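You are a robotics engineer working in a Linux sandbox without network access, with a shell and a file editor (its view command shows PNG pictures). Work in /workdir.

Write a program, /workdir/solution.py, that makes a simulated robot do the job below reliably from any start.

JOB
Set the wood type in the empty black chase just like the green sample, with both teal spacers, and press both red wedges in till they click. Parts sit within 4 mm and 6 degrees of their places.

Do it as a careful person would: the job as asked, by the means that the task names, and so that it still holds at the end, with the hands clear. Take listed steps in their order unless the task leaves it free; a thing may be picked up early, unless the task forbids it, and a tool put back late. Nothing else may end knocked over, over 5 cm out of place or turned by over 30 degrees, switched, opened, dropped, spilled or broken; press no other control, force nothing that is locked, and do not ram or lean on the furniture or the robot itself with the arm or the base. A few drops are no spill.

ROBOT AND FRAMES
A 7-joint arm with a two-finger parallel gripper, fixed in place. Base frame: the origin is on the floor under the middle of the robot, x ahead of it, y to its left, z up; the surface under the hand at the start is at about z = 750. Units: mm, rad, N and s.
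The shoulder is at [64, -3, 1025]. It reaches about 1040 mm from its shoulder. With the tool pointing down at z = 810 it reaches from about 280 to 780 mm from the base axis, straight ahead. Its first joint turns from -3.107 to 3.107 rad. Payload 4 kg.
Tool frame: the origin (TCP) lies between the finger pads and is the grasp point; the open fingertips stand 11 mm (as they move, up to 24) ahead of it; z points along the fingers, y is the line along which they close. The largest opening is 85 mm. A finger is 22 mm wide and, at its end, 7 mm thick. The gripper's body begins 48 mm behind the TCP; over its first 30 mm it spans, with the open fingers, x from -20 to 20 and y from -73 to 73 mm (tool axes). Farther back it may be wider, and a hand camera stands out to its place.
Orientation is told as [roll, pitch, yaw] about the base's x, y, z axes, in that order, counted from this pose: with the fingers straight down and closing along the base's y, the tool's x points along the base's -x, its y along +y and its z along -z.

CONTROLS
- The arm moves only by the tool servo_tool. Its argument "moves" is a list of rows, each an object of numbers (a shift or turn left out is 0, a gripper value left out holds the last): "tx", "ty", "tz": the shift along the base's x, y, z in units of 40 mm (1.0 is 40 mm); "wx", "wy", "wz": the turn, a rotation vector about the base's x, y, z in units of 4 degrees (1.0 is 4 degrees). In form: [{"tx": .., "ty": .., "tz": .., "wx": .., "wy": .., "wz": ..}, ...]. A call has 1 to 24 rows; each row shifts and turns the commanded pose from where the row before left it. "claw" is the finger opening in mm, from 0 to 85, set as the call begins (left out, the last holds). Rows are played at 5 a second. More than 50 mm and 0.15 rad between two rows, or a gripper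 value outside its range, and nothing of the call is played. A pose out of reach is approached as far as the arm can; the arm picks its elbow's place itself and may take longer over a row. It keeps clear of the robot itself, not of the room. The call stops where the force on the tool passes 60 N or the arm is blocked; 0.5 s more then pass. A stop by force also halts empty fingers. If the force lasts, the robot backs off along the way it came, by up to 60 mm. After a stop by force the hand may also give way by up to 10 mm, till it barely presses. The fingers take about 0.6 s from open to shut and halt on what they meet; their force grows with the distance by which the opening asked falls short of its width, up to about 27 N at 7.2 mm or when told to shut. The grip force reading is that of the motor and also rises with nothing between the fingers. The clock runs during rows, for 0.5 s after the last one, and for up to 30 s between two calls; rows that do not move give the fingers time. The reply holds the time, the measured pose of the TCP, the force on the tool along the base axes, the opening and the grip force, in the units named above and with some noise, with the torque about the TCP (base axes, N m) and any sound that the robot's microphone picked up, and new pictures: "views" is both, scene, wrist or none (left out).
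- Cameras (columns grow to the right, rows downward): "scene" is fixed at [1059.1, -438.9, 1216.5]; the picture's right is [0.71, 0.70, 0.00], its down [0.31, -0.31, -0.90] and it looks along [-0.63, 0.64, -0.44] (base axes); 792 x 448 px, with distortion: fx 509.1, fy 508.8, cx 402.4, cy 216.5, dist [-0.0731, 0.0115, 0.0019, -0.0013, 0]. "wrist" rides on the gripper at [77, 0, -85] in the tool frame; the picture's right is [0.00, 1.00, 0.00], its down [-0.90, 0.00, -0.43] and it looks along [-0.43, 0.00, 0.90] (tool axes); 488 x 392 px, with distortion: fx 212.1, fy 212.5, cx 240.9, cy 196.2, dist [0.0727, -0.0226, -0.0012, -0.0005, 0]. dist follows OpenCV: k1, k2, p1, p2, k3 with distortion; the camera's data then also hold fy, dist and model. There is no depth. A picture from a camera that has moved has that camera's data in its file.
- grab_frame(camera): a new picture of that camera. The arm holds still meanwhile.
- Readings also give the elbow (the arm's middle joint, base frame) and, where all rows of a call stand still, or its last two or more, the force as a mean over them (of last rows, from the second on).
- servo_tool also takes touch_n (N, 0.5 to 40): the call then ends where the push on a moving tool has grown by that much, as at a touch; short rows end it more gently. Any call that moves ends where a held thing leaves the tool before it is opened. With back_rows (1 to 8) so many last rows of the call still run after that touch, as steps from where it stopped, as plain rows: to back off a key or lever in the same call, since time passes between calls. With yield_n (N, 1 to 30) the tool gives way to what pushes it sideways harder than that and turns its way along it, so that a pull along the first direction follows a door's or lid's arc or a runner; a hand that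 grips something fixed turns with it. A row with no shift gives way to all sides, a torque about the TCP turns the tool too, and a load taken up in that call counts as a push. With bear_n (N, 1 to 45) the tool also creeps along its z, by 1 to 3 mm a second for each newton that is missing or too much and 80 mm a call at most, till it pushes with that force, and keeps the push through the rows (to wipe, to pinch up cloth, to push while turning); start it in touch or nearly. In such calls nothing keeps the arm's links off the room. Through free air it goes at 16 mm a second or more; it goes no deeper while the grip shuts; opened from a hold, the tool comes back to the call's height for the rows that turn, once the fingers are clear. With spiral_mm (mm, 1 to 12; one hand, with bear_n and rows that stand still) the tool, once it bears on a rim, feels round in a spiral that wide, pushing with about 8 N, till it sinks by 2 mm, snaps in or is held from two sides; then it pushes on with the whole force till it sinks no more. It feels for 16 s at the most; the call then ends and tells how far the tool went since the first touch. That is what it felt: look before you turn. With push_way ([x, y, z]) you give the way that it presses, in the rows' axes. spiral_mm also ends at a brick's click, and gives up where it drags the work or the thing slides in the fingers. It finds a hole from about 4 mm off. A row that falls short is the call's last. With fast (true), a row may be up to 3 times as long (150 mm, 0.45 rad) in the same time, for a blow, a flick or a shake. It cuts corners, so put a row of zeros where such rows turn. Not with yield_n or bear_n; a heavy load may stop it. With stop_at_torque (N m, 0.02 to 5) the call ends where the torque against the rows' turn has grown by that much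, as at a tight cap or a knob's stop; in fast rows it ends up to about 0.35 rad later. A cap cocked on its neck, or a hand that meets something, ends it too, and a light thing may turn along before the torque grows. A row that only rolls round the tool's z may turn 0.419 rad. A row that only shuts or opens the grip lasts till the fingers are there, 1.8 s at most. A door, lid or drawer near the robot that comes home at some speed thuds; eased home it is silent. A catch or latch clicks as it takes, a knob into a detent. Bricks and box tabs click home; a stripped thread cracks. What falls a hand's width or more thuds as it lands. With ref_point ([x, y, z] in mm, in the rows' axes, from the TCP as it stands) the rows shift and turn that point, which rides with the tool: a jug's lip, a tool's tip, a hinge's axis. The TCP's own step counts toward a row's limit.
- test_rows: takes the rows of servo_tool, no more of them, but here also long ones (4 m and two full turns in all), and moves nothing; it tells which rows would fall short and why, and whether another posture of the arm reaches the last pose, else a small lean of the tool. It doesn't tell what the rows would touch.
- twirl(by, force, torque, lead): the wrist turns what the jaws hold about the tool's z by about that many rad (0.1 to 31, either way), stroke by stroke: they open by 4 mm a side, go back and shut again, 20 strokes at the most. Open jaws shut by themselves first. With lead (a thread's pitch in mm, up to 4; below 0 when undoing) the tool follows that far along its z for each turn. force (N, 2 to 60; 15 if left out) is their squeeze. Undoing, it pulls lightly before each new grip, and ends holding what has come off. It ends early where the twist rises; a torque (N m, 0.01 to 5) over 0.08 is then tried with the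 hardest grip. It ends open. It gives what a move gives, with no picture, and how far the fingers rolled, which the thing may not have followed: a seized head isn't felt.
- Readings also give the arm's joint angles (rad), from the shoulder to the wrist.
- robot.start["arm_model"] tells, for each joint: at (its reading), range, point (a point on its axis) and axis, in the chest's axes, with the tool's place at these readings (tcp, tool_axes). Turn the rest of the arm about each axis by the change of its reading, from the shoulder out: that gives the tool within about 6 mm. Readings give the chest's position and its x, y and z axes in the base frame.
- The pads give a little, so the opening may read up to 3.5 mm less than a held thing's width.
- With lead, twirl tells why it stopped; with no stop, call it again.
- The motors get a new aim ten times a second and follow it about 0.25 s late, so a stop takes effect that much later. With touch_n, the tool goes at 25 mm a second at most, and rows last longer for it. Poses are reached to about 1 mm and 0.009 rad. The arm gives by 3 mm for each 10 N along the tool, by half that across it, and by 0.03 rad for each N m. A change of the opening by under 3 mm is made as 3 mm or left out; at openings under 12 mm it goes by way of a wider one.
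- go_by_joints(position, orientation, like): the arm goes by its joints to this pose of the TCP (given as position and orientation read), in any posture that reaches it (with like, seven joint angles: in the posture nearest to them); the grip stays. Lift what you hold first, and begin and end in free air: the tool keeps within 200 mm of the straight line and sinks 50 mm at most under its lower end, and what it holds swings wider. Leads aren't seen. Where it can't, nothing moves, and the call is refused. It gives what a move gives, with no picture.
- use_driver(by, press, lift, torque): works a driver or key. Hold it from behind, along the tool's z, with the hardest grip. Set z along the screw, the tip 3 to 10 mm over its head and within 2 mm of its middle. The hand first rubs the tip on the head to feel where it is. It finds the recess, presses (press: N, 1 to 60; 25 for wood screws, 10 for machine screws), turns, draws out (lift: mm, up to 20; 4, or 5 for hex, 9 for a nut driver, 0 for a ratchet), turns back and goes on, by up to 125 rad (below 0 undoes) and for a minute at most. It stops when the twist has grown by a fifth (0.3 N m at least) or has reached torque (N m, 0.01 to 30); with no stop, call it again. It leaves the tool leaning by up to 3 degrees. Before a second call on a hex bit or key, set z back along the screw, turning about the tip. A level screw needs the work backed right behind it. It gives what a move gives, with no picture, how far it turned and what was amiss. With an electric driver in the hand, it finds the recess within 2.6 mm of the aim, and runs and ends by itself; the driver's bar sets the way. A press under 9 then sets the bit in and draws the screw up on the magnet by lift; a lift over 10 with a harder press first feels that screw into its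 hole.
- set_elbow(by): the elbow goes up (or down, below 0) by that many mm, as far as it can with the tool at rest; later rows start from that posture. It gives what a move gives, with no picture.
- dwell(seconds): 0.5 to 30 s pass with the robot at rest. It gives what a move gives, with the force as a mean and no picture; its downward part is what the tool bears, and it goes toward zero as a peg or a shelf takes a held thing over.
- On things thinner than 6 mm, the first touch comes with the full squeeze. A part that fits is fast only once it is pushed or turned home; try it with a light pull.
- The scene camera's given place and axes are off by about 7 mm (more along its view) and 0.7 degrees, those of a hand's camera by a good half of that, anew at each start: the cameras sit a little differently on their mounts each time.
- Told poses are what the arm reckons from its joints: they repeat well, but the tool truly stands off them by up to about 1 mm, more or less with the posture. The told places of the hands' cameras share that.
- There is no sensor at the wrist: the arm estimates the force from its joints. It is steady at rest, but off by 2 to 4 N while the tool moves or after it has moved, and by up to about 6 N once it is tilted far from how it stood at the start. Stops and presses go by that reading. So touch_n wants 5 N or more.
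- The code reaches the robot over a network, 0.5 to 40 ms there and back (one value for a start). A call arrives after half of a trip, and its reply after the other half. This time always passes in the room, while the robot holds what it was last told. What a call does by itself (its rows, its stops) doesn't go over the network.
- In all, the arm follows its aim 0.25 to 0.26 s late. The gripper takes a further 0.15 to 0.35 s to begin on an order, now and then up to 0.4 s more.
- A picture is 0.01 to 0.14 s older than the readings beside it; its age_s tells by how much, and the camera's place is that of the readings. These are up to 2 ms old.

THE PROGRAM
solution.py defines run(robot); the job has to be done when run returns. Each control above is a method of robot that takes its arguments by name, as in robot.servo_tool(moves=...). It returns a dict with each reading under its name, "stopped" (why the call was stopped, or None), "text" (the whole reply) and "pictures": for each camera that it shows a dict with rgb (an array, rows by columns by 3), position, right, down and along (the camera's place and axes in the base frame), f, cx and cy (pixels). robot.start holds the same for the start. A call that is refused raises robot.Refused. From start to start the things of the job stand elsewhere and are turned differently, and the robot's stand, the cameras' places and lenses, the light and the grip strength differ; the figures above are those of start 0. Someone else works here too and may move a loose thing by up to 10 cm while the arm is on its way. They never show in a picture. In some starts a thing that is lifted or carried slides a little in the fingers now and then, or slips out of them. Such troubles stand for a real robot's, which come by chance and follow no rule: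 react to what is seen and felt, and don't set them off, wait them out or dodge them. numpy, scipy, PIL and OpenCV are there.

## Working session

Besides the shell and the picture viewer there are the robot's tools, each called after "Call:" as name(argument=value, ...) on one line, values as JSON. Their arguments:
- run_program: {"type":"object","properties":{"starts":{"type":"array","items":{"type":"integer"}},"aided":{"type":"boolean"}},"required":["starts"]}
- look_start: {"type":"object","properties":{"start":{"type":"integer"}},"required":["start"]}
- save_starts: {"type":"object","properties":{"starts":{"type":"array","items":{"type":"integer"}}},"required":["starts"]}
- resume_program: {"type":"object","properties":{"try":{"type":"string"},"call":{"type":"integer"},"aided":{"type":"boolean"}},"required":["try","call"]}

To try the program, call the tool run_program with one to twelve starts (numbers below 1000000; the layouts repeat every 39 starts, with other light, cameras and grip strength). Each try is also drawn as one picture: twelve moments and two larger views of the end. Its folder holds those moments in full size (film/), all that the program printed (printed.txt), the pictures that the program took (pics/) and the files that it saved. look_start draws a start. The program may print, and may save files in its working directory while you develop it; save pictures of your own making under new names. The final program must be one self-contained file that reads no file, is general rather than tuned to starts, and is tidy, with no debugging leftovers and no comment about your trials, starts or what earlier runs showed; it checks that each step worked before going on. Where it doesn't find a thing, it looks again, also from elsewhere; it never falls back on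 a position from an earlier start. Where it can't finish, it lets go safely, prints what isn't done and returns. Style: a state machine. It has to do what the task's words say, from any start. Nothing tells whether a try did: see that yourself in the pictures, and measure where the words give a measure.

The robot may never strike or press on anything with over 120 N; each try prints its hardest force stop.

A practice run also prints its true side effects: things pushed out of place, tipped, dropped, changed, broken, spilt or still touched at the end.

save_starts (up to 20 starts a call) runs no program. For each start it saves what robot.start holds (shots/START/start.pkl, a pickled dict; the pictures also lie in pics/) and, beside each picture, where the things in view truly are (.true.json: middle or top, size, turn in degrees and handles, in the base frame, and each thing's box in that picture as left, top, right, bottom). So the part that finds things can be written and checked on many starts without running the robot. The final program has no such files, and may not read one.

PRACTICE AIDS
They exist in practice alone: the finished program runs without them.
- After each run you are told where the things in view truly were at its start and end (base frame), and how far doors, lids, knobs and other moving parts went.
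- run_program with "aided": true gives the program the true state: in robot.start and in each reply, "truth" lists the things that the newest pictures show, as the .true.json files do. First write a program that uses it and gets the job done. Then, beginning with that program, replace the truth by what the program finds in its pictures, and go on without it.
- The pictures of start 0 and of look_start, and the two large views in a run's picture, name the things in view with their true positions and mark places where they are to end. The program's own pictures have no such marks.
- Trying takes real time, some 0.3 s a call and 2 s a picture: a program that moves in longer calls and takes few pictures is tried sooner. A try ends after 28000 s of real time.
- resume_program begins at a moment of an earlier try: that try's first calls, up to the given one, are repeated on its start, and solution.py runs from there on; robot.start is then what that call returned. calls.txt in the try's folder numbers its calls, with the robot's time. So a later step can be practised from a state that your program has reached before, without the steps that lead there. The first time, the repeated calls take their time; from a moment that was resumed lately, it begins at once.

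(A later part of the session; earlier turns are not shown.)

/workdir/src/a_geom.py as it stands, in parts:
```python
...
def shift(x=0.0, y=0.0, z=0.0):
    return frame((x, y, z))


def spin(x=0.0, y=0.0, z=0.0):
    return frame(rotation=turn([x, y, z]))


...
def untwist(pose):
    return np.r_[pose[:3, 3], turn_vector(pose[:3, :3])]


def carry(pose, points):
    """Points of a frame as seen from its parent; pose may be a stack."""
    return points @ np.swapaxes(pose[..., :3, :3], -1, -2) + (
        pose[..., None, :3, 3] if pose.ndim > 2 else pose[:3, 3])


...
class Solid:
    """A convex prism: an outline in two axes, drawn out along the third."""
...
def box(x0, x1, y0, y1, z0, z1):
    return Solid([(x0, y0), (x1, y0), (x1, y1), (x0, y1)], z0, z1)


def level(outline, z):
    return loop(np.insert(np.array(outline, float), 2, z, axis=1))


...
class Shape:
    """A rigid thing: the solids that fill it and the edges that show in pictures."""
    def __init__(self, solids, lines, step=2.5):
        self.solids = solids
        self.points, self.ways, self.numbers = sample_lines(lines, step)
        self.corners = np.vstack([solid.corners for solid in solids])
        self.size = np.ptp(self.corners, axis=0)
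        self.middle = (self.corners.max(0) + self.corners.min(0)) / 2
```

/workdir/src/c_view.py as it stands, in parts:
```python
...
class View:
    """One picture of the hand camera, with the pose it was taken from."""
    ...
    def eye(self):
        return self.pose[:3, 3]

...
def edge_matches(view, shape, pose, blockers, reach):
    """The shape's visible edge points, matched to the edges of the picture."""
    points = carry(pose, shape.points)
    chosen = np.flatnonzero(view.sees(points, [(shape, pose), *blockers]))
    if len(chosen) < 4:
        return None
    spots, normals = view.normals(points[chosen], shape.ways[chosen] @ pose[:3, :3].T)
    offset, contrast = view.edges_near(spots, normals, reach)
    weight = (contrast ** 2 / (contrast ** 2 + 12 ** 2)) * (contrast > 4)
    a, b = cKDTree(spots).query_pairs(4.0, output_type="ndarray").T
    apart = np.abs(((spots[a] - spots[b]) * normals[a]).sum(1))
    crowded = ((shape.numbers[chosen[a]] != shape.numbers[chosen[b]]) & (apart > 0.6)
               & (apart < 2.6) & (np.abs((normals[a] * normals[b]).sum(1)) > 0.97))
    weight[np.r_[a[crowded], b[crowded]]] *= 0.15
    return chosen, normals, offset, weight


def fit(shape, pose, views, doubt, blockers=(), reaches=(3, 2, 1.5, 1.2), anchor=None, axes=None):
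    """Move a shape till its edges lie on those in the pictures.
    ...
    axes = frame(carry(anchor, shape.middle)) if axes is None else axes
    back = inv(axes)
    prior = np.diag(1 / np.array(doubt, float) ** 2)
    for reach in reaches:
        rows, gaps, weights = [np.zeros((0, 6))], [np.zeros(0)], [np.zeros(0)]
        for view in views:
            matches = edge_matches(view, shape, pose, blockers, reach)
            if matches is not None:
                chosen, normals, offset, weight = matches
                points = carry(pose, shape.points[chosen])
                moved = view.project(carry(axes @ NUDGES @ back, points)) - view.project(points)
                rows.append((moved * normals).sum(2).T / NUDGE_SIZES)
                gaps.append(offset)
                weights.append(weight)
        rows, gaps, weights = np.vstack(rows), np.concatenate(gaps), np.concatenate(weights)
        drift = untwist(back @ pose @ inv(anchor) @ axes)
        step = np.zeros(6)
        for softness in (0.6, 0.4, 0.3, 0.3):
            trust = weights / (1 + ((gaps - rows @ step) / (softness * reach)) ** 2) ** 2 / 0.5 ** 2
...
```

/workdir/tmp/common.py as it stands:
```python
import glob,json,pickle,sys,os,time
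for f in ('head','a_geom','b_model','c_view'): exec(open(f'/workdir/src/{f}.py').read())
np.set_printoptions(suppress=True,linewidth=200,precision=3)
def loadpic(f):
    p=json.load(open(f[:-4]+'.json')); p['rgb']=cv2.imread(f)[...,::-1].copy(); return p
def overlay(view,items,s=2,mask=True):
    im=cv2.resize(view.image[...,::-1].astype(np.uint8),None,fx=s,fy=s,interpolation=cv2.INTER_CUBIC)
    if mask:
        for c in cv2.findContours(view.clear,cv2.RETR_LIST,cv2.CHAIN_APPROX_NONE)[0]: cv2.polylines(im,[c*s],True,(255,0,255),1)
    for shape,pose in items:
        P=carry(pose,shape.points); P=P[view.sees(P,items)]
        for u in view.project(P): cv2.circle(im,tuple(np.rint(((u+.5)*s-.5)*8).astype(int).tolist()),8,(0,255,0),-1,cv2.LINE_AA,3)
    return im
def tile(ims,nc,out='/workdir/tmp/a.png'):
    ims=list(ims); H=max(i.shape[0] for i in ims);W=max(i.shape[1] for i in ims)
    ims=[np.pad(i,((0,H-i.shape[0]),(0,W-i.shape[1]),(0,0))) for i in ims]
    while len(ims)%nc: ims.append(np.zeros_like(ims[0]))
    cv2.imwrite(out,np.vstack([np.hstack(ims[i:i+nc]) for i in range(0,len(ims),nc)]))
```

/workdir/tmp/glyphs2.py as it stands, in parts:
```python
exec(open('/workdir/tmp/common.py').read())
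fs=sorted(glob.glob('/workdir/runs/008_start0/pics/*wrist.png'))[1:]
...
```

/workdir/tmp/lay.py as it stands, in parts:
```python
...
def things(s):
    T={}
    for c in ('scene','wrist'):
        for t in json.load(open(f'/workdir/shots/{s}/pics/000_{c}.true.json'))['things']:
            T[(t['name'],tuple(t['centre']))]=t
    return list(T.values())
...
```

```bash
cd /workdir; cat > src/d_things.py <<'EOF'
# ---------------------------------------------------------------- the things of the job

BED, RIM = 5.0, 17.0                    # heights in the chase
END, BACK, LEDGE, FRONT = 105.3, 35.3, -25.1, -34.5
POCKETS, POCKET_HALF = (-55.0, 55.0), 20.7
BODY, FACE = 20.0, 23.2                 # heights of a letter's block and of its face
DEPTH = 42.0

# Width of each letter's block and the outlines of its mirrored face.
GLYPHS = {
    "S": (23.8, "-.5,18.4 -6,17 -8.4,13.7 -9.4,9.3 -4.9,8.3 -3.4,11.8 .1,13 3,11.7 3.8,7.8 1.9,4.8 "
                "-5.9,1.8 -9,-1.3 -10.3,-7.3 -9,-13.8 -5.2,-17.4 -.4,-18.3 4.4,-17.4 8,-14.1 "
                "9.8,-8.5 5.2,-7.2 3.4,-11.3 -.9,-12.6 -4.4,-11.3 -5.5,-7.3 -3.4,-3.7 5,-.5 "
                "7.9,2.8 8.8,8.1 7.9,13.7 4.7,17.2"),
    "N": (30.3, "13.2,18 5.7,18 -7.4,-8.9 -7.4,18 -13.2,18 -13.2,-18 -5.7,-18 7.4,8.9 7.4,-18 "
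                "13.2,-18"),
    "E": (20.9, "-8.1,18 -8.1,12.1 4,12.1 4,3.2 -7.2,3.2 -7.2,-2.7 4,-2.7 4,-12.1 -8.6,-12.1 "
                "-8.6,-18 8.5,-18 8.5,18"),
    "D": (27.8, "12,18.1 1.5,18.2 -4.4,16.9 -8.9,12.9 -11.2,6.9 -11.8,0 -11,-6.9 -8.7,-12.6 "
                "-4.5,-17 1.4,-18 12,-18; 6.3,-12.1 1.5,-12.2 -2.8,-10.6 -5.1,-6.3 -6.1,0 "
                "-5.4,6.5 -2.9,10.7 1.7,12.2 6.3,12.3"),
    "R": (25.9, "11.1,18 -1.8,18 -6.4,16.6 -9.2,12.6 -9.8,6.5 -8.5,.6 -4.7,-3.2 -10.8,-18 -5,-18 "
                ".4,-4.5 6.1,-4.5 6.1,-18 11.1,-18; 6.1,1.7 -1.2,1.6 -3.7,3 -4.8,6.8 -3.9,10.7 "
                "-.9,12.1 6.1,12.2"),
    "A": (32.0, "3.7,18 -3.7,18 -14.1,-18 -8,-18 -5.3,-9 5.3,-9 8,-18 14.1,-18; "
                "0,10.6 4.1,-3.1 -4.1,-3.1"),
    "G": (29.0, "-1,18.5 -6.9,16.6 -10.5,13.2 -12.2,8.8 -7.3,6.8 -5.1,10.7 -.8,12.2 3.6,11.1 "
                "6.1,6.8 7.1,0 6.1,-7.2 3.4,-11.1 -1.4,-12.5 -7.5,-10.2 -7.5,-4.6 -1.4,-4.6 -1.4,1 "
                "-12.7,1 -12.7,-12.5 -7.3,-17 -.3,-18.5 6.1,-16.8 10.8,-11.4 12.4,-3.6 12.5,3.7 "
                "10.3,11.9 5.8,17"),
}


def glyph_outlines(letter):
    return [np.array([pair.split(",") for pair in text.split()], float)
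            for text in GLYPHS[letter][1].split(";")]


def letter_shape(letter):
    half = GLYPHS[letter][0] / 2
    body = box(-half, half, -DEPTH / 2, DEPTH / 2, 0, BODY)
    face = [line for outline in glyph_outlines(letter) for line in level(outline, FACE)]
    shape = Shape([body], face + body.lines, 1.5)
    shape.inked = shape.numbers < len(face)
    return shape


def spacer_shape(length, width, step):
    body = box(-length / 2, length / 2, -width / 2, width / 2, 0, BODY)
    return Shape([body], body.lines, step)


def wedge_shape():
    """A wedge standing on its thin edge."""
    body = Solid([(-3.75, 0), (3.75, 0), (5.85, 9), (5.85, 23), (-5.85, 23), (-5.85, 9)],
                 -20, 20, axis=0)
    return Shape([body], [(a, b) for a, b in body.lines if not a[2] == b[2] == 9], 1.2)


def chase_shape():
    """The chase, with x along it and the wedge pockets towards -y."""
    far, side = 121.1, 51.0
    a, b = POCKETS[1] - POCKET_HALF, POCKETS[1] + POCKET_HALF
    right = [(END, BACK), (END, LEDGE), (b, LEDGE), (b, FRONT), (a, FRONT), (a, LEDGE)]
    inner = right + [(-x, y) for x, y in reversed(right)]
    rails = [(-far, far, BACK, side), (-far, far, -side, FRONT), (-a, a, -side, LEDGE),
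             (END, far, -side, side), (-far, -END, -side, side),
             (b, far, -side, LEDGE), (-far, -b, -side, LEDGE)]
    outer = [(-far, -side), (far, -side), (far, side), (-far, side)]
    return Shape([box(*rail, 0, RIM - 0.2) for rail in rails],
                 level(outer, RIM - 0.2) + level(inner, RIM - 0.2) + level(inner, BED + 0.3), 3.0)


SHAPES = {letter: letter_shape(letter) for letter in GLYPHS}
SHAPES.update(block=spacer_shape(17.7, DEPTH, 1.5), stick=spacer_shape(208.8, 13.8, 2.5),
              wedge=wedge_shape(), chase=chase_shape())
EOF
python - <<'EOF'
import re
s=open('/workdir/src/a_geom.py').read()
s=s.replace("""        self.middle = (self.corners.max(0) + self.corners.min(0)) / 2
""","""        self.middle = (self.corners.max(0) + self.corners.min(0)) / 2
        self.inked = np.zeros(len(self.points), bool)

    def edges(self, pose, eye):
        \"\"\"The edge points in the base frame; ink runs down the sides that face the eye.\"\"\"
        outward = np.cross(self.ways, [0, 0, 1])
        facing = ((carry(inv(pose), eye) - self.points) * outward).sum(1) > 0
        return carry(pose, self.points - np.outer(self.inked & facing, [0, 0, 1.3]))
""")
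open('/workdir/src/a_geom.py','w').write(s)
s=open('/workdir/src/c_view.py').read()
s=s.replace("""    points = carry(pose, shape.points)
    chosen""","""    points = shape.edges(pose, view.eye)
    chosen""").replace("return chosen, normals, offset, weight","return points[chosen], normals, offset, weight").replace("""                chosen, normals, offset, weight = matches
                points = carry(pose, shape.points[chosen])
""","""                points, normals, offset, weight = matches
""")
open('/workdir/src/c_view.py','w').write(s)
s=open('/workdir/tmp/common.py').read()
s=s.replace("'c_view')","'c_view','d_things')").replace("P=carry(pose,shape.points);","P=shape.edges(pose,view.eye);")
open('/workdir/tmp/common.py','w').write(s)
EOF
cat > tmp/t.py <<'EOF'
exec(open('/workdir/tmp/common.py').read())
for n in GLYPHS:
    print(n,[round(cv2.contourArea(o.astype(np.float32),True)) for o in glyph_outlines(n)])
mount=pickle.load(open('/workdir/tmp/mount0.pkl','rb'))
V=[View(loadpic(f),85,mount) for f in sorted(glob.glob('/workdir/runs/010_start0/pics/*wrist.png'))[1:]]
C=shift(867.4,-70.6,750)@spin(z=np.radians(-45)); ch=SHAPES['chase']
items={}; x=-104
for n in list('SNEDRAG')+['block']:
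    w=SHAPES[n].size[0]; items[n]=shift(x+w/2,13,5); x+=w+.1
items['stick']=shift(0,-16,5); items['wedge0']=shift(-55,-28.5,5); items['wedge1']=shift(55,-28.5,5)
S=lambda n:SHAPES[n.rstrip('01')]
bl=lambda but,C:[(S(n),C@p) for n,p in items.items() if n!=but]
f=fit(ch,C,V,[3,3,1,.005,.005,.02],bl('',C),reaches=(5,4,3,2,1.5,1.2)); C=f.pose; print(untwist(C),f.support)
for it in range(2):
  for n in items:
    f=fit(S(n),C@items[n],V,[2,2,2,.01,.01,.02],bl(n,C)+[(ch,C)],reaches=(4,3,2,1.5,1.2)); items[n]=inv(C)@f.pose
    if it: print(n,untwist(items[n]),round(f.support,2))
tile([overlay(V[i],[(ch,C)]+bl('',C) if k else [],3,False) for i,k in ((1,0),(3,1))],1)
EOF
python tmp/t.py
```

```text
S [375]
N [598]
E [374]
D [767, -263]
R [575, -104]
A [521, -56]
G [475]
[866.614 -70.827 750.158   0.007  -0.004  -0.784] 0.8418926716676284
S [-92.383  14.357   5.053   0.     -0.007  -0.002] 0.83
N [-65.947  14.257   5.338  -0.008   0.03    0.001] 0.9
E [-39.714  14.363   5.053   0.      0.017  -0.001] 0.96
D [-14.237  14.391   5.053   0.005  -0.027  -0.002] 0.93
R [12.881 14.386  4.957  0.004 -0.032 -0.006] 0.88
A [43.401 14.308  4.807  0.002 -0.081 -0.002] 0.95
G [72.717 14.096  4.566 -0.01  -0.012 -0.003] 0.98
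block [95.726 13.535  5.368 -0.021 -0.004 -0.01 ] 0.93
stick [  0.299 -14.218   5.468  -0.029   0.006  -0.002] 0.92
wedge0 [-54.601 -27.422   5.382   0.     -0.013   0.004] 0.91
wedge1 [ 55.299 -27.987   4.636  -0.012   0.005  -0.004] 0.86
```

View /workdir/tmp/a.png

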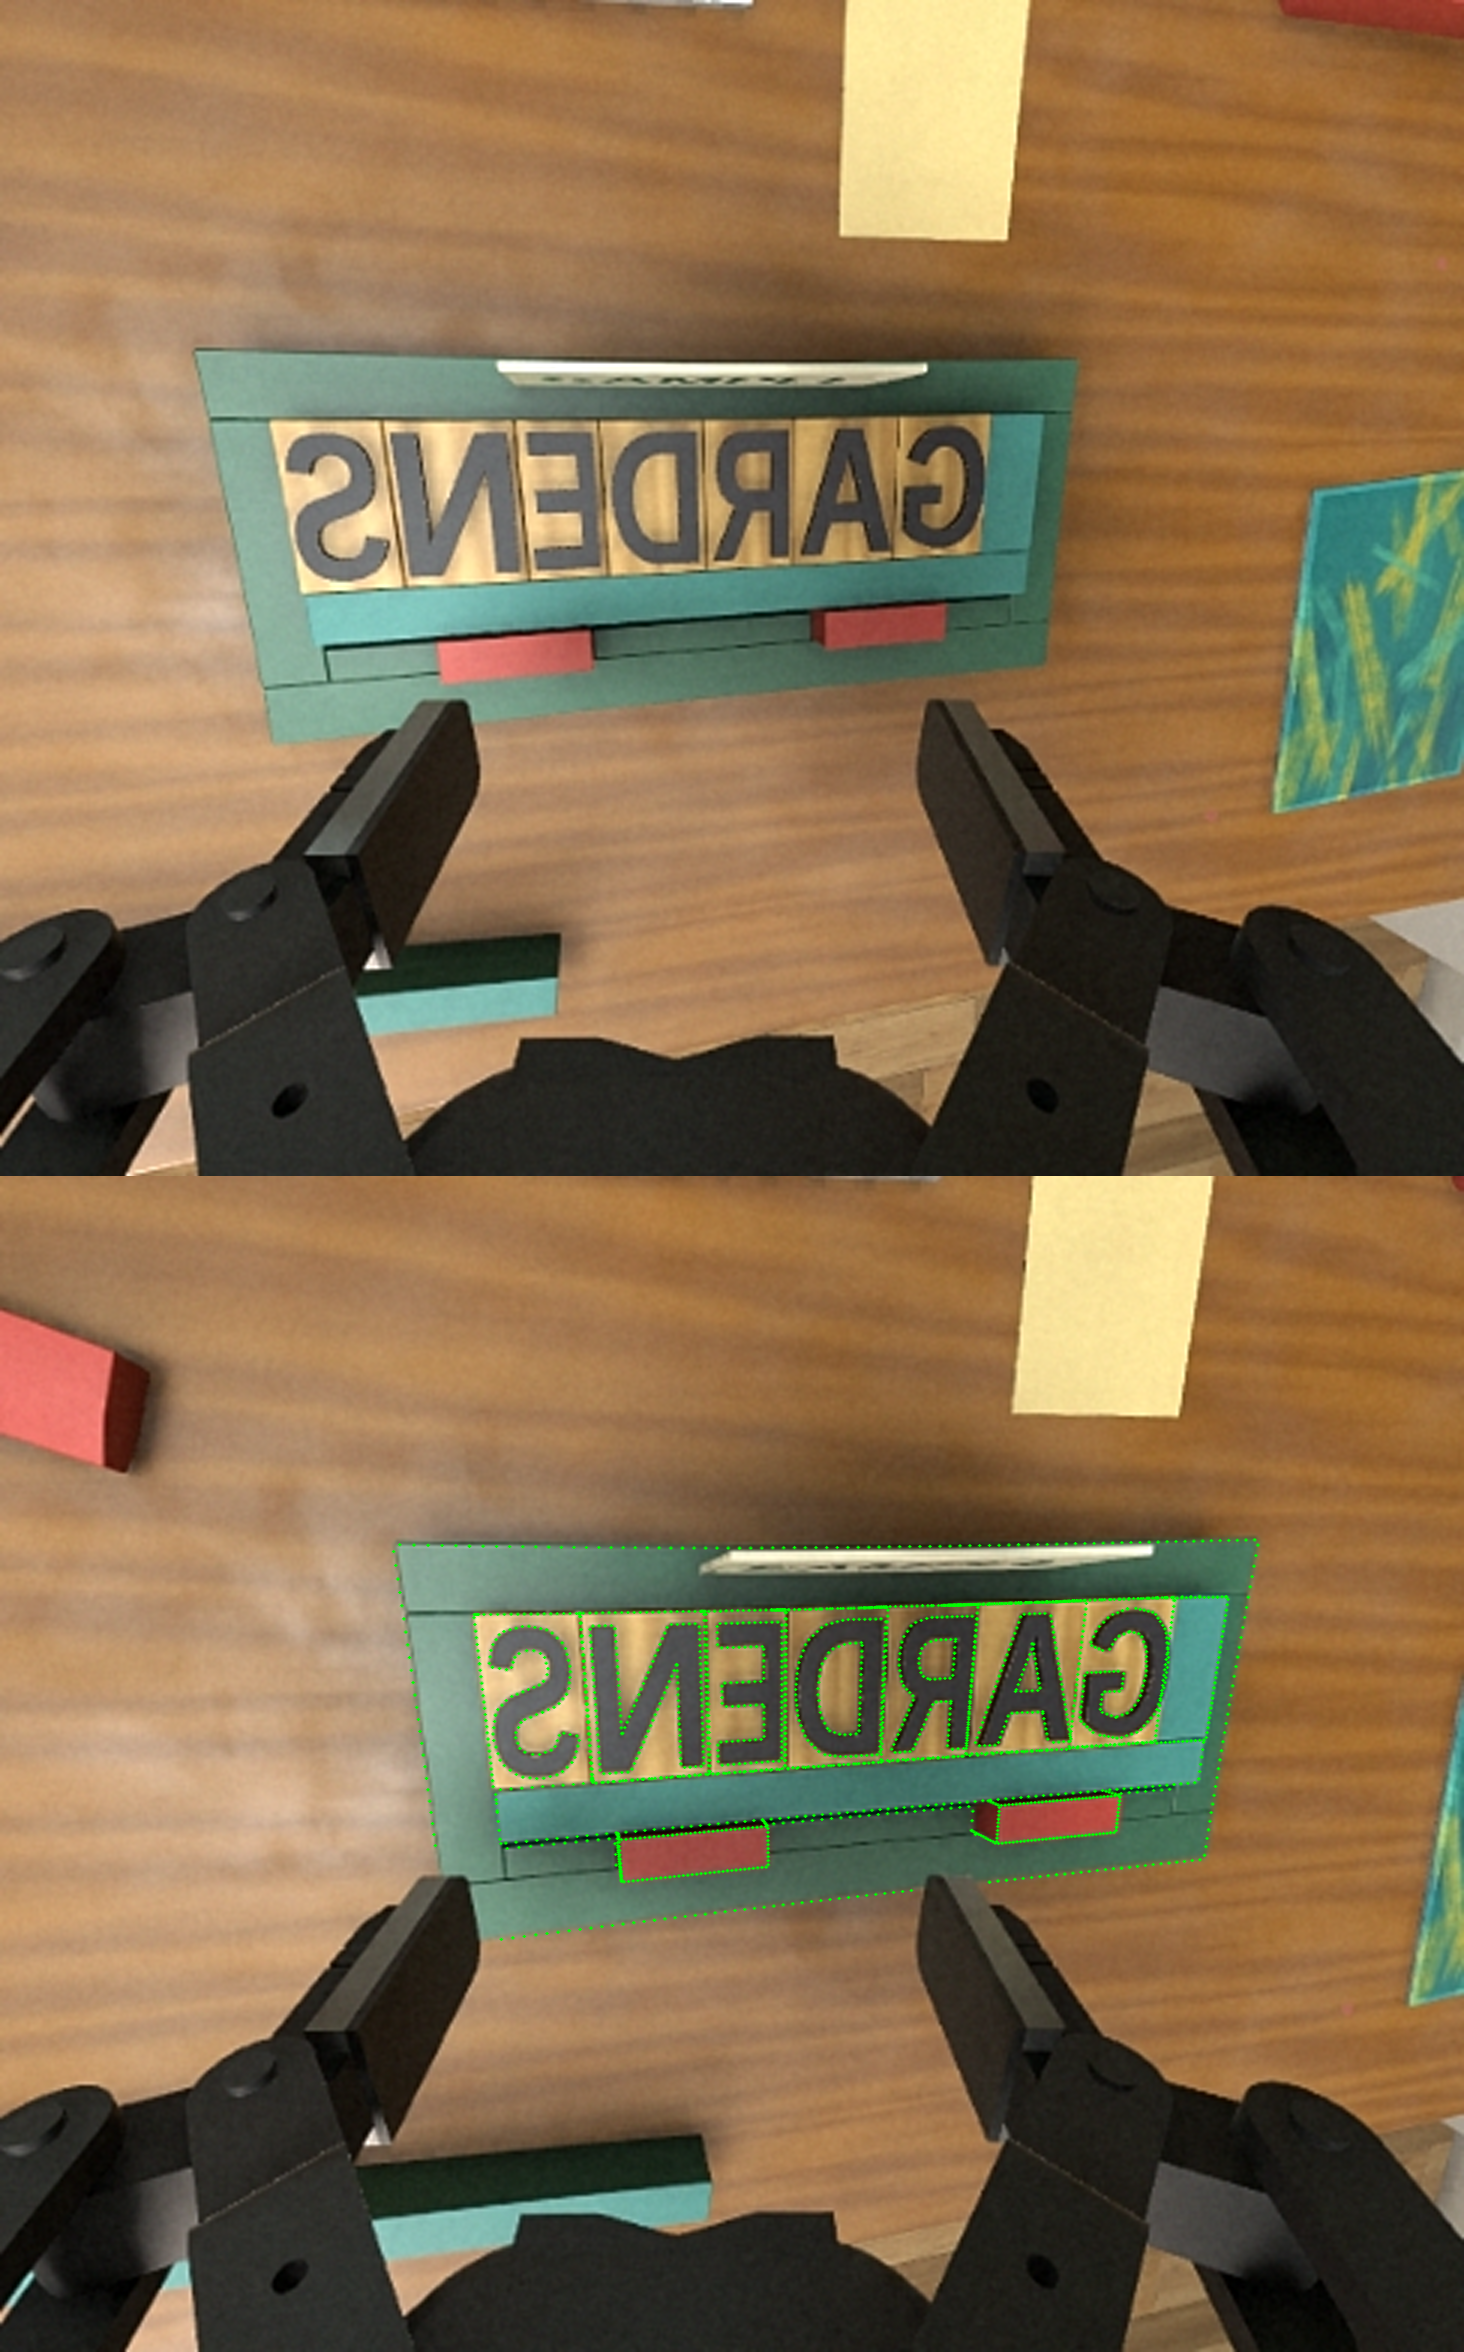

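```bash
cd /workdir; cat > tmp/t.py <<'EOF'
import sys; sys.path.insert(0,'/workdir/tmp')
from lay import *
job=lambda t:any(k in t['name'] for k in ('letter','spacing','wedge','black chase'))
def dist(P,B): return min(-cv2.pointPolygonTest(B.astype(np.float32),tuple(map(float,p)),True) for p in P)
M=np.array([[1,-1],[1,1]])/2**.5
names={}
for s in range(39):
    T=things(s); ch=[t for t in T if 'black chase' in t['name']][0]
    out=[]
    for o in T:
        if job(o): continue
        names.setdefault(o['name'],[]).append(list(np.array(o['centre'][:2])@M.T)+[o['foot_top_z'][1]])
        if o['foot_top_z'][1]<775: continue
        B=box(o)
        d=min((dist([t['centre'][:2]],B),t['name']) for t in T if job(t))
        e=min((dist(np.linspace(t['centre'][:2],ch['centre'][:2],40),B),t['name']) for t in T if job(t))
        if e[0]<90: out.append(f"{o['name']} {o['foot_top_z'][1]:.0f}: {d[0]:.0f} {d[1]} / path {e[0]:.0f}")
    print(s,sum(map(job,T)),out)
for n,v in names.items(): v=np.array(v);print(n,len(v),v.min(0).round(),v.max(0).round())
EOF
python tmp/t.py; python tmp/lay.py >/dev/null
```

```text
0 12 []
1 12 []
2 12 ['blue glued book block 798: 62 letter n block / path 62']
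3 12 []
4 12 []
5 12 []
6 12 []
7 12 []
8 12 []
9 12 []
10 12 ['rubber stamp 828: 88 letter a block / path 88']
11 12 []
12 12 []
13 12 []
14 12 []
15 12 []
16 12 []
17 12 []
18 12 ['blue glued book block 798: 82 letter g block / path 82']
19 12 ['rubber stamp 828: 79 letter n block / path 79']
20 12 ['green sample chase 803: 72 red wedge / path 72']
21 12 []
22 12 []
23 12 []
24 12 []
25 12 ['blue glued book block 798: 77 letter n block / path 77']
26 12 ['rubber stamp 828: 77 letter a block / path 77']
27 12 []
28 12 []
29 12 ['green sample chase 803: 66 spacing stick / path 62']
30 12 ['green sample chase 803: 47 red wedge / path 47']
31 12 []
32 12 []
33 12 []
34 12 []
35 12 []
36 12 ['green sample chase 803: 49 red wedge / path 49']
37 12 []
38 12 []
wooden paste brush 10 [-160.  650.  763.] [199. 768. 763.]
bone folder 9 [-151.  660.  759.] [ -1. 760. 759.]
paste dish 3 [  9. 730. 770.] [110. 830. 770.]
rubber stamp 10 [-345.  605.  828.] [-196.  805.  828.]
blue glued book block 12 [-410.  453.  798.] [-260.  653.  798.]
rust glued book block 11 [-410.  450.  774.] [-260.  650.  774.]
index card 2 [-400.  585.  750.] [-301.  685.  750.]
red flat brush 4 [ 60. 715. 763.] [367. 785. 763.]
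green sample chase 4 [665. 512. 803.] [715. 612. 803.]
cream cover board 1 [ 63. 852. 755.] [ 63. 852. 755.]
green paint dish 1 [199. 850. 770.] [199. 850. 770.]
```

View /workdir/tmp/a.png

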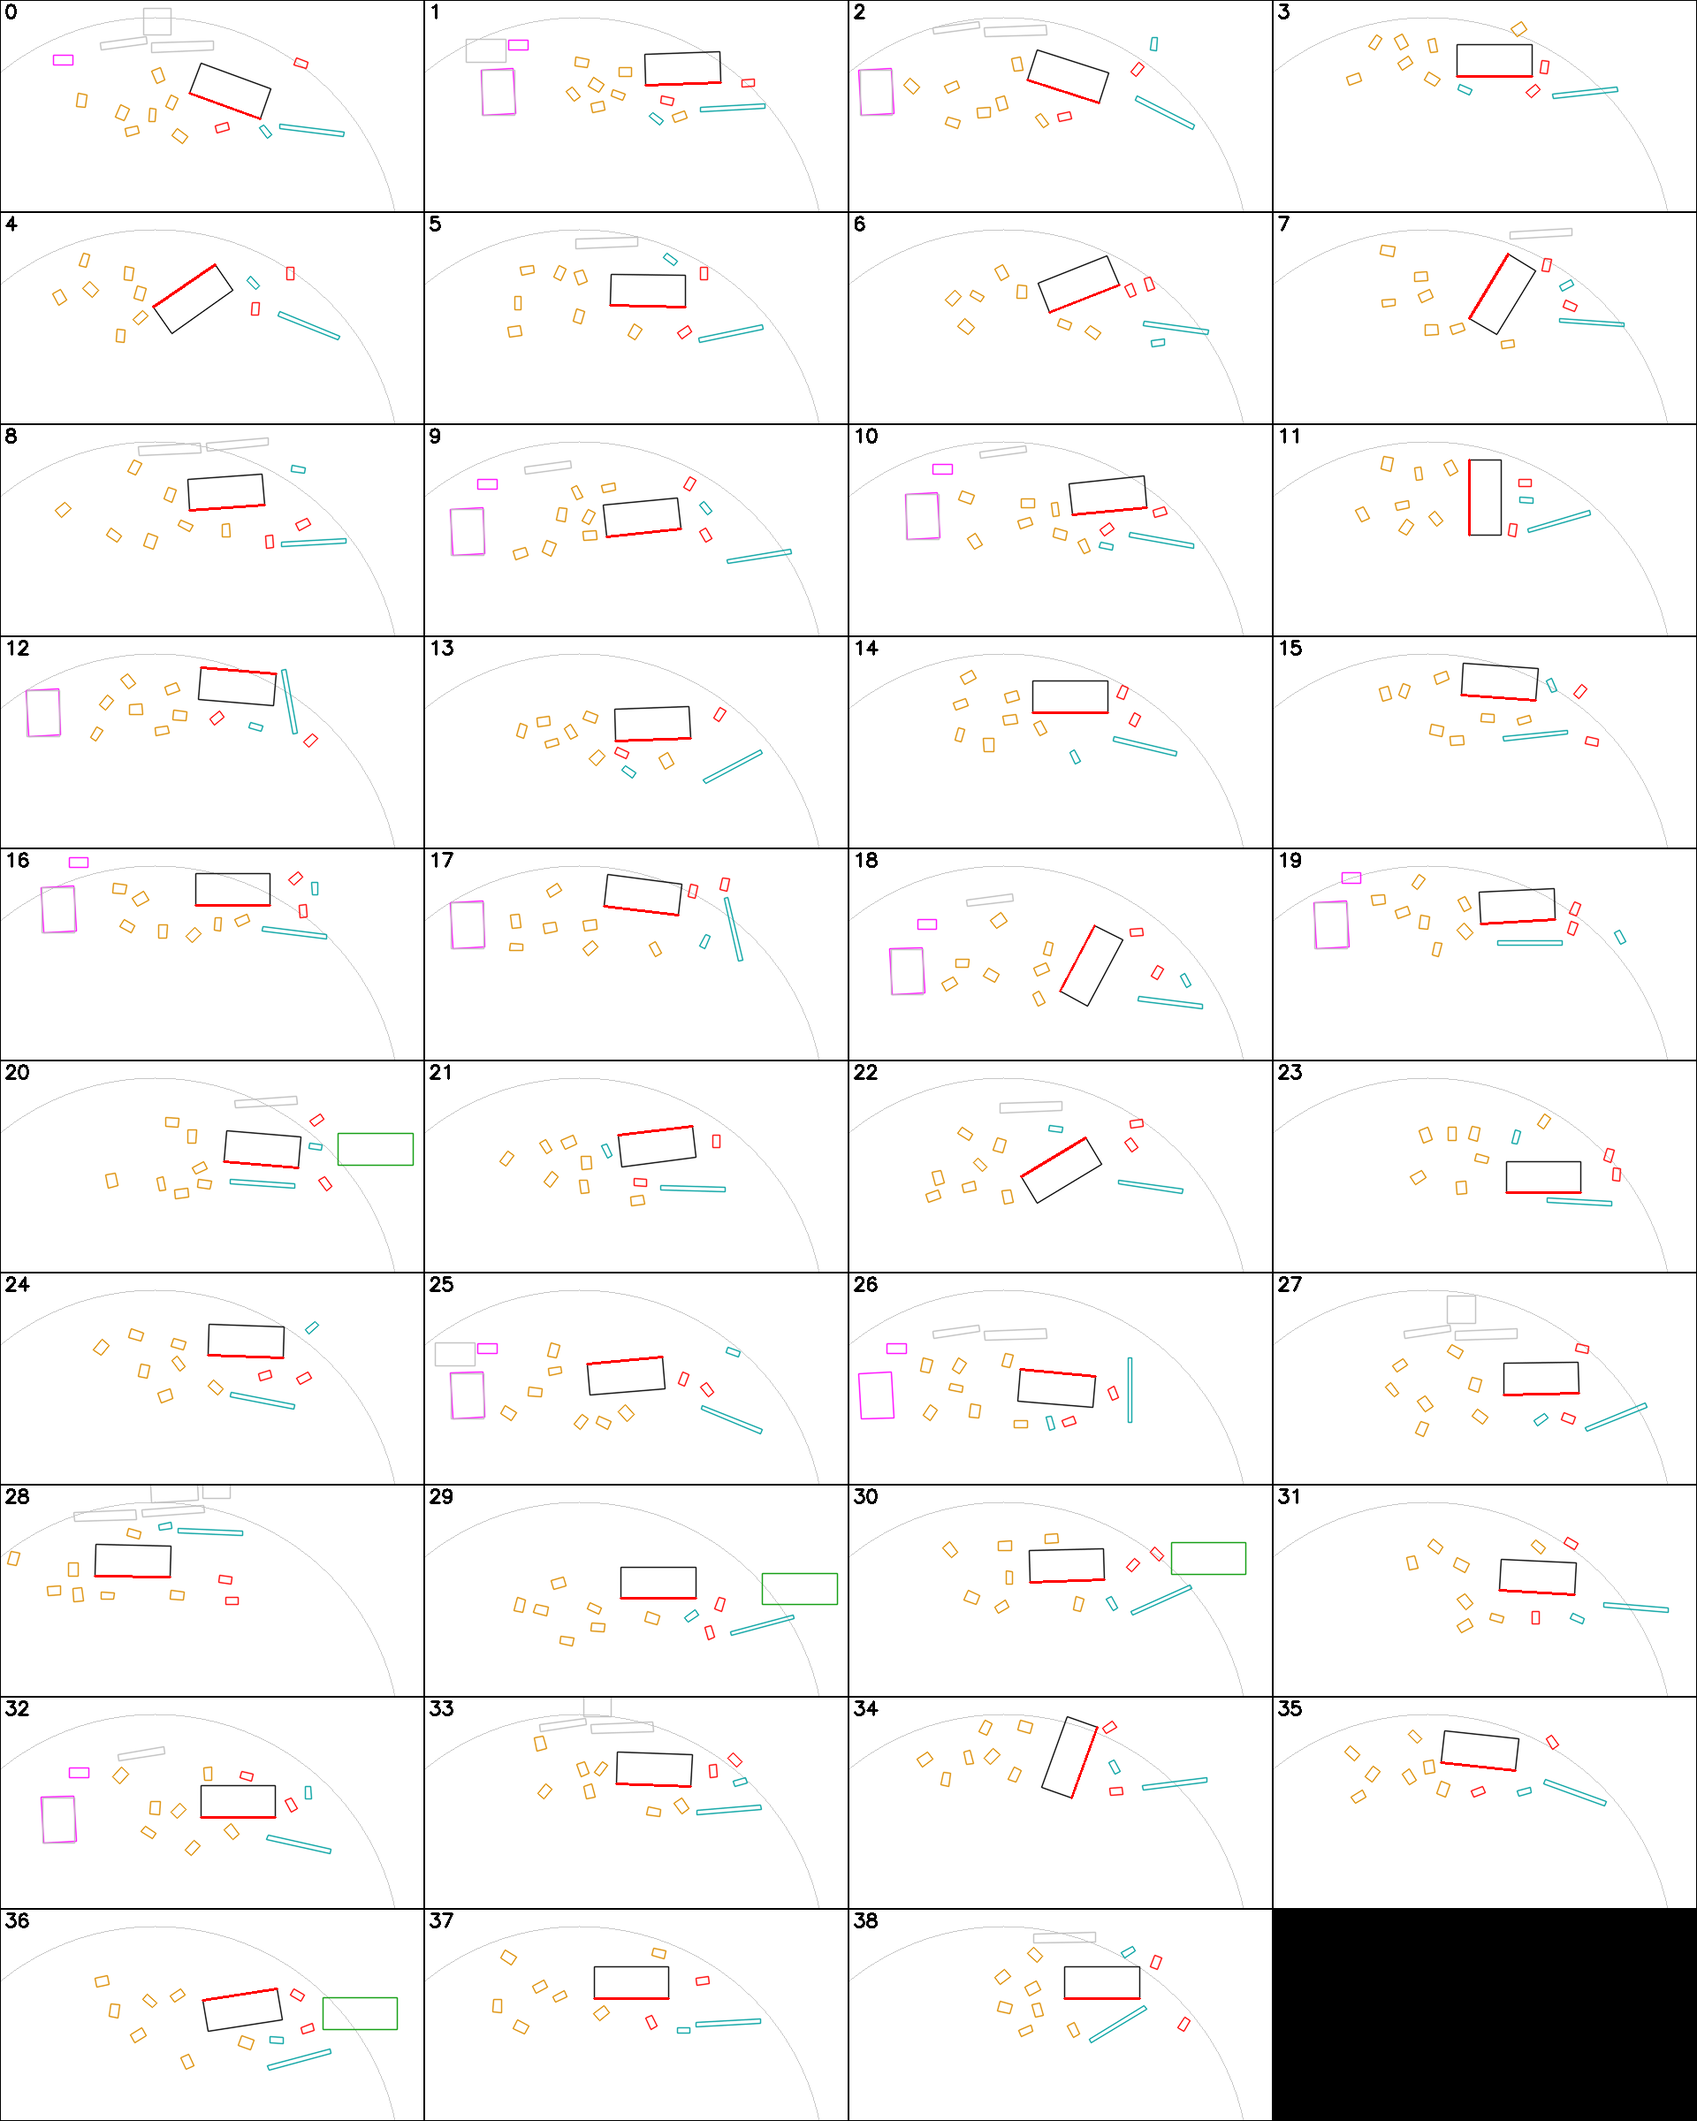

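```bash
cd /workdir; python - <<'EOF'
import pickle,numpy as np
for s in (0,5,17,30):
    st=pickle.load(open(f'shots/{s}/start.pkl','rb'))
    print(st['position'],st['orientation'],st['chest position'],st['chest axes'][0],st['joint angles'])
print(st.keys()); print(st['arm_model'])
EOF
cat runs/006_start0/printed.txt | head -40
```

```text
[349.7, 349.7, 1025.3] [0.002, 0.0, 0.0] [0.1, -0.1, 1024.9] [1.0, 0.0004, 0.0] [0.878, 0.365, 0.003, 1.473, -0.003, 1.302, 2.269]
[369.6, 286.6, 1092.1] [0.0, -0.002, 0.002] [0.0, 0.1, 1024.8] [1.0, 0.0, 0.0] [0.749, 0.262, 0.007, 1.403, 0.0, 1.477, 2.4]
[253.2, 356.9, 1034.5] [-0.002, 0.0, 0.002] [-0.1, 0.1, 1024.8] [1.0, 0.0004, 0.0] [1.072, 0.251, 0.002, 1.604, 0.0, 1.288, 2.073]
[529.3, -67.0, 999.2] [0.0, 0.0, 0.0] [0.2, -0.1, 1024.7] [1.0, 0.0004, 0.0] [0.353, 0.503, 0.792, 1.478, -0.363, 1.312, -2.67]
dict_keys(['stopped', 'text', 'time', 'position', 'orientation', 'contact_force', 'torque', 'finger_gap', 'grasp_force', 'joint angles', 'elbow', 'chest position', 'chest axes', 'pictures', 'arm_model'])
{'at': [0.35238, 0.50248, 0.79273, 1.47882, -0.3632, 1.31249, -2.67], 'range': [[-3.05433, 3.05433], [-2.19911, 2.19911], [-3.05433, 3.05433], [0.03491, 2.53073], [-3.05433, 3.05433], [-2.04204, 2.04204], [-3.05433, 3.05433]], 'point': [[60.0, 0.0, -128.4], [61.9, -5.0, 0.0], [159.1, 23.9, 184.4], [256.4, 64.5, 366.6], [438.1, -21.4, 311.0], [529.4, -67.8, 283.9], [529.5, -67.5, 116.4]], 'axis': [[0.0, 0.0, 1.0], [-0.3451, 0.9385, 0.0], [-0.452, -0.1662, -0.8764], [0.3436, 0.8742, -0.3431], [-0.8612, 0.439, 0.2561], [0.4542, 0.8909, 0.0004], [0.0004, -0.0007, 1.0]], 'slides': [False, False, False, False, False, False, False], 'tcp': [529.4, -67.4, -25.6], 'tool_axes': [[-1.0, -0.0001, 0.0004], [-0.0001, 1.0, 0.0007], [-0.0004,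 0.0007, -1.0]]}
[ 5.97034191e-01  5.08446367e-01  0.00000000e+00  1.68349988e+00
  7.19813526e-05  9.49723921e-01 -5.58701819e-02]
gbj 7.5 [440.0, 260.3, 899.5] [0.002, -0.003, -2.599] q [0.606, 0.511, 0.009, 1.681, -0.003, 0.953, -0.051] F [-0.6, 0.7, 0.4] gap 85.2 0.0 None fk [-0.4  0.3 -0.1]
time: 7.5
position: [440.0, 260.3, 899.5]
orientation: [0.002, -0.003, -2.599]
contact_force: [-0.6, 0.7, 0.4]
torque: [-0.25, -0.06, 0.22]
finger_gap: 85.2
grasp_force: 0.0
joint angles: [0.606, 0.511, 0.009, 1.681, -0.003, 0.953, -0.051]
elbow: [232.0, 113.1, 1392.1]
chest position: [0.1, -0.1, 1024.9]
chest axes: [[1.0, 0.0, 0.0], [0.0, 1.0, 0.0], [0.0, 0.0, 1.0]]
zero 8.2 [440.1, 260.4, 899.7] [0.002, -0.003, -2.599] q [0.606, 0.511, 0.009, 1.681, -0.003, 0.953, -0.051] F [-0.6, 0.8, 0.5] gap 85.2 0.2 None fk [-0.5  0.2 -0.3]
zero 8.9 [440.2, 260.4, 899.7] [0.002, -0.003, -2.599] q [0.606, 0.511, 0.009, 1.681, -0.003, 0.953, -0.051] F [-0.6, 0.8, 0.6] gap 85.2 0.0 None fk [-0.6  0.2 -0.3]
zero 9.6 [440.1, 260.4, 899.7] [0.002, -0.003, -2.599] q [0.606, 0.511, 0.009, 1.681, -0.003, 0.953, -0.051] F [-0.7, 0.8, 0.4] gap 85.2 0.1 None fk [-0.5  0.2 -0.3]
dwell 12.2 [440.1, 260.4, 899.7] [0.002, -0.003, -2.599] q [0.606, 0.511, 0.009, 1.681, -0.003, 0.953, -0.051] F [-0.7, 0.6, 0.5] gap 85.2 0.0 None fk [-0.5  0.2 -0.3]
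x.3 12.9 [440.1, 260.4, 899.7] [0.002, -0.003, -2.599] q [0.606, 0.511, 0.009, 1.681, -0.003, 0.953, -0.051] F [-0.7, 0.8, 0.4] gap 85.2 0.1 None fk [-0.5  0.2 -0.3]
x.3 13.6 [440.1, 260.3, 899.7] [0.002, -0.003, -2.599] q [0.606, 0.511, 0.009, 1.681, -0.003, 0.953, -0.051] F [-0.6, 0.8, 0.5] gap 85.2 0.0 None fk [-0.5  0.3 -0.3]
x.3 14.3 [440.8, 259.4, 899.6] [0.002, -0.003, -2.599] q [0.602, 0.511, 0.009, 1.679, -0.003, 0.955, -0.049] F [-0.8, 0.8, 0.5] gap 85.2 0.1 None fk [ 0.1 -0.1  0.3]
x.3 15.1 [440.7, 259.4, 899.5] [0.002, -0.003, -2.599] q [0.604, 0.511, 0.009, 1.679, -0.003, 0.953, -0.049] F [-0.8, 0.7, 0.4] gap 85.2 0.0 None fk [0.2 1.  0.4]
x-.3 15.8 [440.7, 259.4, 899.6] [0.002, -0.003, -2.599] q [0.604, 0.511, 0.009, 1.679, -0.003, 0.953, -0.049] F [-0.8, 0.6, 0.5] gap 85.2 0.1 None fk [0.2 1.  0.3]
x-.3 16.5 [440.7, 259.5, 899.6] [0.002, -0.003, -2.599] q [0.604, 0.511, 0.009, 1.679, -0.003, 0.953, -0.049] F [-0.9, 0.7, 0.3] gap 85.2 0.0 None fk [0.2 0.9 0.3]
x-.3 17.3 [440.7, 259.5, 899.6] [0.002, -0.003, -2.599] q [0.604, 0.511, 0.009, 1.679, -0.003, 0.953, -0.049] F [-0.8, 0.9, 0.4] gap 85.2 0.1 None fk [0.2 0.9 0.3]
x-.3 18.0 [440.0, 260.4, 899.6] [0.002, -0.003, -2.599] q [0.606, 0.511, 0.009, 1.681, -0.003, 0.953, -0.052] F [-0.6, 0.9, 0.4] gap 85.2 0.0 None fk [-0.4  0.2 -0.2]
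x+80 18.9 [520.6, 260.5, 900.1] [0.0, -0.007, -2.597] q [0.52, 0.649, 0.014, 1.419, -0.009, 1.079, 0.038] F [-1.0, 0.9, 0.1] gap 85.2 0.1 None fk [ 0.1 -0.3  0.5]
zero 19.7 [520.3, 260.2, 899.7] [0.002, -0.003, -2.599] q [0.522, 0.648, 0.014, 1.426, -0.007, 1.072, 0.037] F [-1.5, 0.5, 0.4] gap 85.2 0.1 None fk [-0.7 -0.  -0.5]
zero 20.4 [520.3, 260.2, 899.8] [0.002, -0.002, -2.599] q [0.522, 0.648, 0.014, 1.426, -0.007, 1.072, 0.037] F [-1.4, 0.6, 0.4] gap 85.2 0.0 None fk [-0.7 -0.  -0.6]
x-80 21.7 [440.0, 259.8, 899.9] [0.002, -0.003, -2.599] q [0.599, 0.51, 0.002, 1.681, 0.0, 0.953, -0.054] F [-0.2, 1.9, 0.9] gap 85.2 0.1 None fk [0.  0.2 0. ]
zero 22.4 [440.2, 259.9, 900.1] [0.002, -0.003, -2.599] q [0.599, 0.51, 0.002, 1.681, 0.0, 0.955, -0.054] F [-0.2, 1.9, 1.1] gap 85.2 0.1 None fk [-0.7 -0.2 -0.2]
zero 23.2 [440.2, 259.9, 900.0] [0.002, -0.003, -2.599] q [0.599, 0.51, 0.002, 1.681, 0.0, 0.955, -0.054] F [-0.1, 2.0, 0.9] gap 85.2 0.0 None fk [-0.7 -0.2 -0.1]
yaw 26.5 [440.2, 260.2, 900.2] [-0.003, -0.003, -0.927] q [0.307, 0.557, -0.442, 1.667, 0.279, 0.983, 1.367] F [-0.7, 0.1, 0.3] gap 85.2 0.1 None fk [ 0.4 -0.3  0.1]
zero 28.0 [440.3, 260.3, 900.3] [-0.002, -0.003, -0.927] q [0.307, 0.557, -0.442, 1.667, 0.279, 0.983, 1.367] F [-0.5, 0.1, 0.2] gap 85.2 0.0 None fk [ 0.3 -0.4  0. ]
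zero 29.6 [440.3, 260.3, 900.3] [-0.002, -0.003, -0.927] q [0.307, 0.557, -0.442, 1.667, 0.279, 0.983, 1.367] F [-0.6, 0.0, 0.2] gap 85.2 0.0 None fk [ 0.3 -0.4  0. ]
yaw 32.9 [439.9, 260.3, 900.0] [0.0, 0.002, -2.602] q [0.583, 0.508, -0.021, 1.684, 0.012, 0.948, -0.07] F [-0.6, 1.0, 1.1] gap 85.2 0.1 None fk [ 0.1 -0.   0.2]
{'stopped': None, 'text': 'would fall short: row 1 (row 1: joint 4 at its end (1 is at the shoulder); short by 115.0 mm and 0.0 rad; no clear posture reaches the last pose from here)', 'would fall short': 'row 1 (row 1: joint 4 at its end (1 is at the shoulder); short by 115.0 mm and 0.0 rad; no clear posture reaches the last pose from here)', 'truth': [{'name': 'black chase', 'centre': [566.0, 219.0, 758.0], 'size': [242.0, 102.0, 17.0], 'yaw': -65.0, 'tilt': 0, 'foot_top_z': [750.0, 767.0]}, {'name': 'letter d block', 'centre': [348.0, 232.0, 762.0], 'size': [28.0, 42.0, 23.0], 'yaw': 7.0, 'tilt': 0, 'foot_top_z': [750.0, 773.0]}, {'name': 'letter g block', 'centre': [437.0, 419.0, 762.0], 'size': [29.0, 42.0, 23.0], 'yaw': -22.0, 'tilt': 0, 'foot_top_z': [750.0, 773.0]}, {'name': 'letter s block', 'centre': [250.0, 353.0, 762.0], 'size': [24.0, 42.0, 23.0], 'yaw': -121.0, 'tilt': 0, 'foot_top_z': [750.0, 773.0]}, {'name': 'letter a block', 'centre': [269.0, 417.0, 762.0], 'size': [32.0, 42.0, 23.0], 'yaw': 111.0, 'tilt': 0, 'foot_top_z': [750.0, 773.0]}, {'name': 'letter n block', 'centre': [204.0, 538.0, 762.0], 'size': [30.0, 42.0, 23.0], 'yaw': 126.0, 'tilt': 0, 'foot_top_z': [750.0, 773.0]}, {'name': 'letter e block', 'centre': [333.0, 343.0, 762.0], 'size': [21.0, 42.0, 23.0], 'yaw': -50.0, 'tilt': 0, 'foot_top_z': [750.0, 773.0]}, {'name': 'letter r block', 'centre': [406.0, 327.0, 762.0], 'size': [26.0, 42.0, 23.0], 'yaw': 109.0, 'tilt':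 0, 'foot_top_z': [750.0, 773.0]}, {'name': 'spacing block', 'centre': [554.0, 47.0, 760.0], 'size': [18.0, 42.0, 20.0], 'yaw': 173.0, 'tilt': 0, 'foot_top_z': [750.0, 770.0]}, {'name': 'spacing stick', 'centre': [663.0, -56.0, 760.0], 'size': [209.0, 14.0, 20.0], 'yaw': -52.0, 'tilt': 0, 'foot_top_z': [750.0, 770.0]}, {'name': 'red wedge', 'centre': [464.0, 154.0, 756.0], 'size': [40.0, 12.0, 23.0], 'yaw': 149.0, 'tilt': 90, 'foot_top_z': [750.0, 762.0]}, {'name': 'red wedge', 'centre': [791.0, 121.0, 756.0], 'size': [40.0, 12.0, 23.0], 'yaw': 115.0, 'tilt': 90, 'foot_top_z': [750.0, 762.0]}, {'name': 'wooden paste brush', 'centre': [558.0, 431.0, 758.0], 'size': [200.0, 30.0, 10.0], 'yaw': -43.0, 'tilt': 0, 'foot_top_z': [753.0, 763.0]}, {'name': 'red flat brush', 'centre': [724.0, 286.0, 758.0], 'size': [200.0, 24.0, 10.0], 'yaw': -41.0, 'tilt': 0, 'foot_top_z': [753.0, 763.0]}, {'name': 'grey cover board', 'centre': [668.0, 456.0, 754.0], 'size': [154.0, 111.0, 2.0], 'yaw': -42.0, 'tilt': 0, 'foot_top_z': [753.0, 755.0]}, {'name': 'paste dish', 'centre': [558.0, 545.0, 762.0], 'size': [90.0, 88.0, 17.0], 'yaw': -45.0, 'tilt': 0, 'foot_top_z': [753.0, 770.0]}], 'pictures': {}}
go [440 260 790] -> [440.4 260.3 789.9] err [ 0.4  0.3 -0.1] [ 0.     0.    -0.002] q [ 0.585  0.693 -0.019  1.792  0.021  0.656 -0.077] F [-0.7, 0.9, 0.8] t 34.0
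z 35.2 [439.9, 260.0, 790.2] [0.0, 0.002, -2.602] q [0.585, 0.693, -0.019, 1.794, 0.021, 0.654, -0.077] F [-0.7, 1.2, 0.4] gap 85.2 0.0 None fk [-0.1 -0.  -0.3]
touch 85 39.1 [439.7, 259.7, 761.0] [0.0, 0.0, -2.602] q [0.585, 0.75, -0.019, 1.808, 0.023, 0.583, -0.077] F [-2.3, 0.6, 1.1] gap 85.2 0.1 stopped in row 17: the force on the tool changed by as much as was asked; the commanded pose now lies on the row's line, as far along as the tool got fk [-0.2  0.4  0.1]
```

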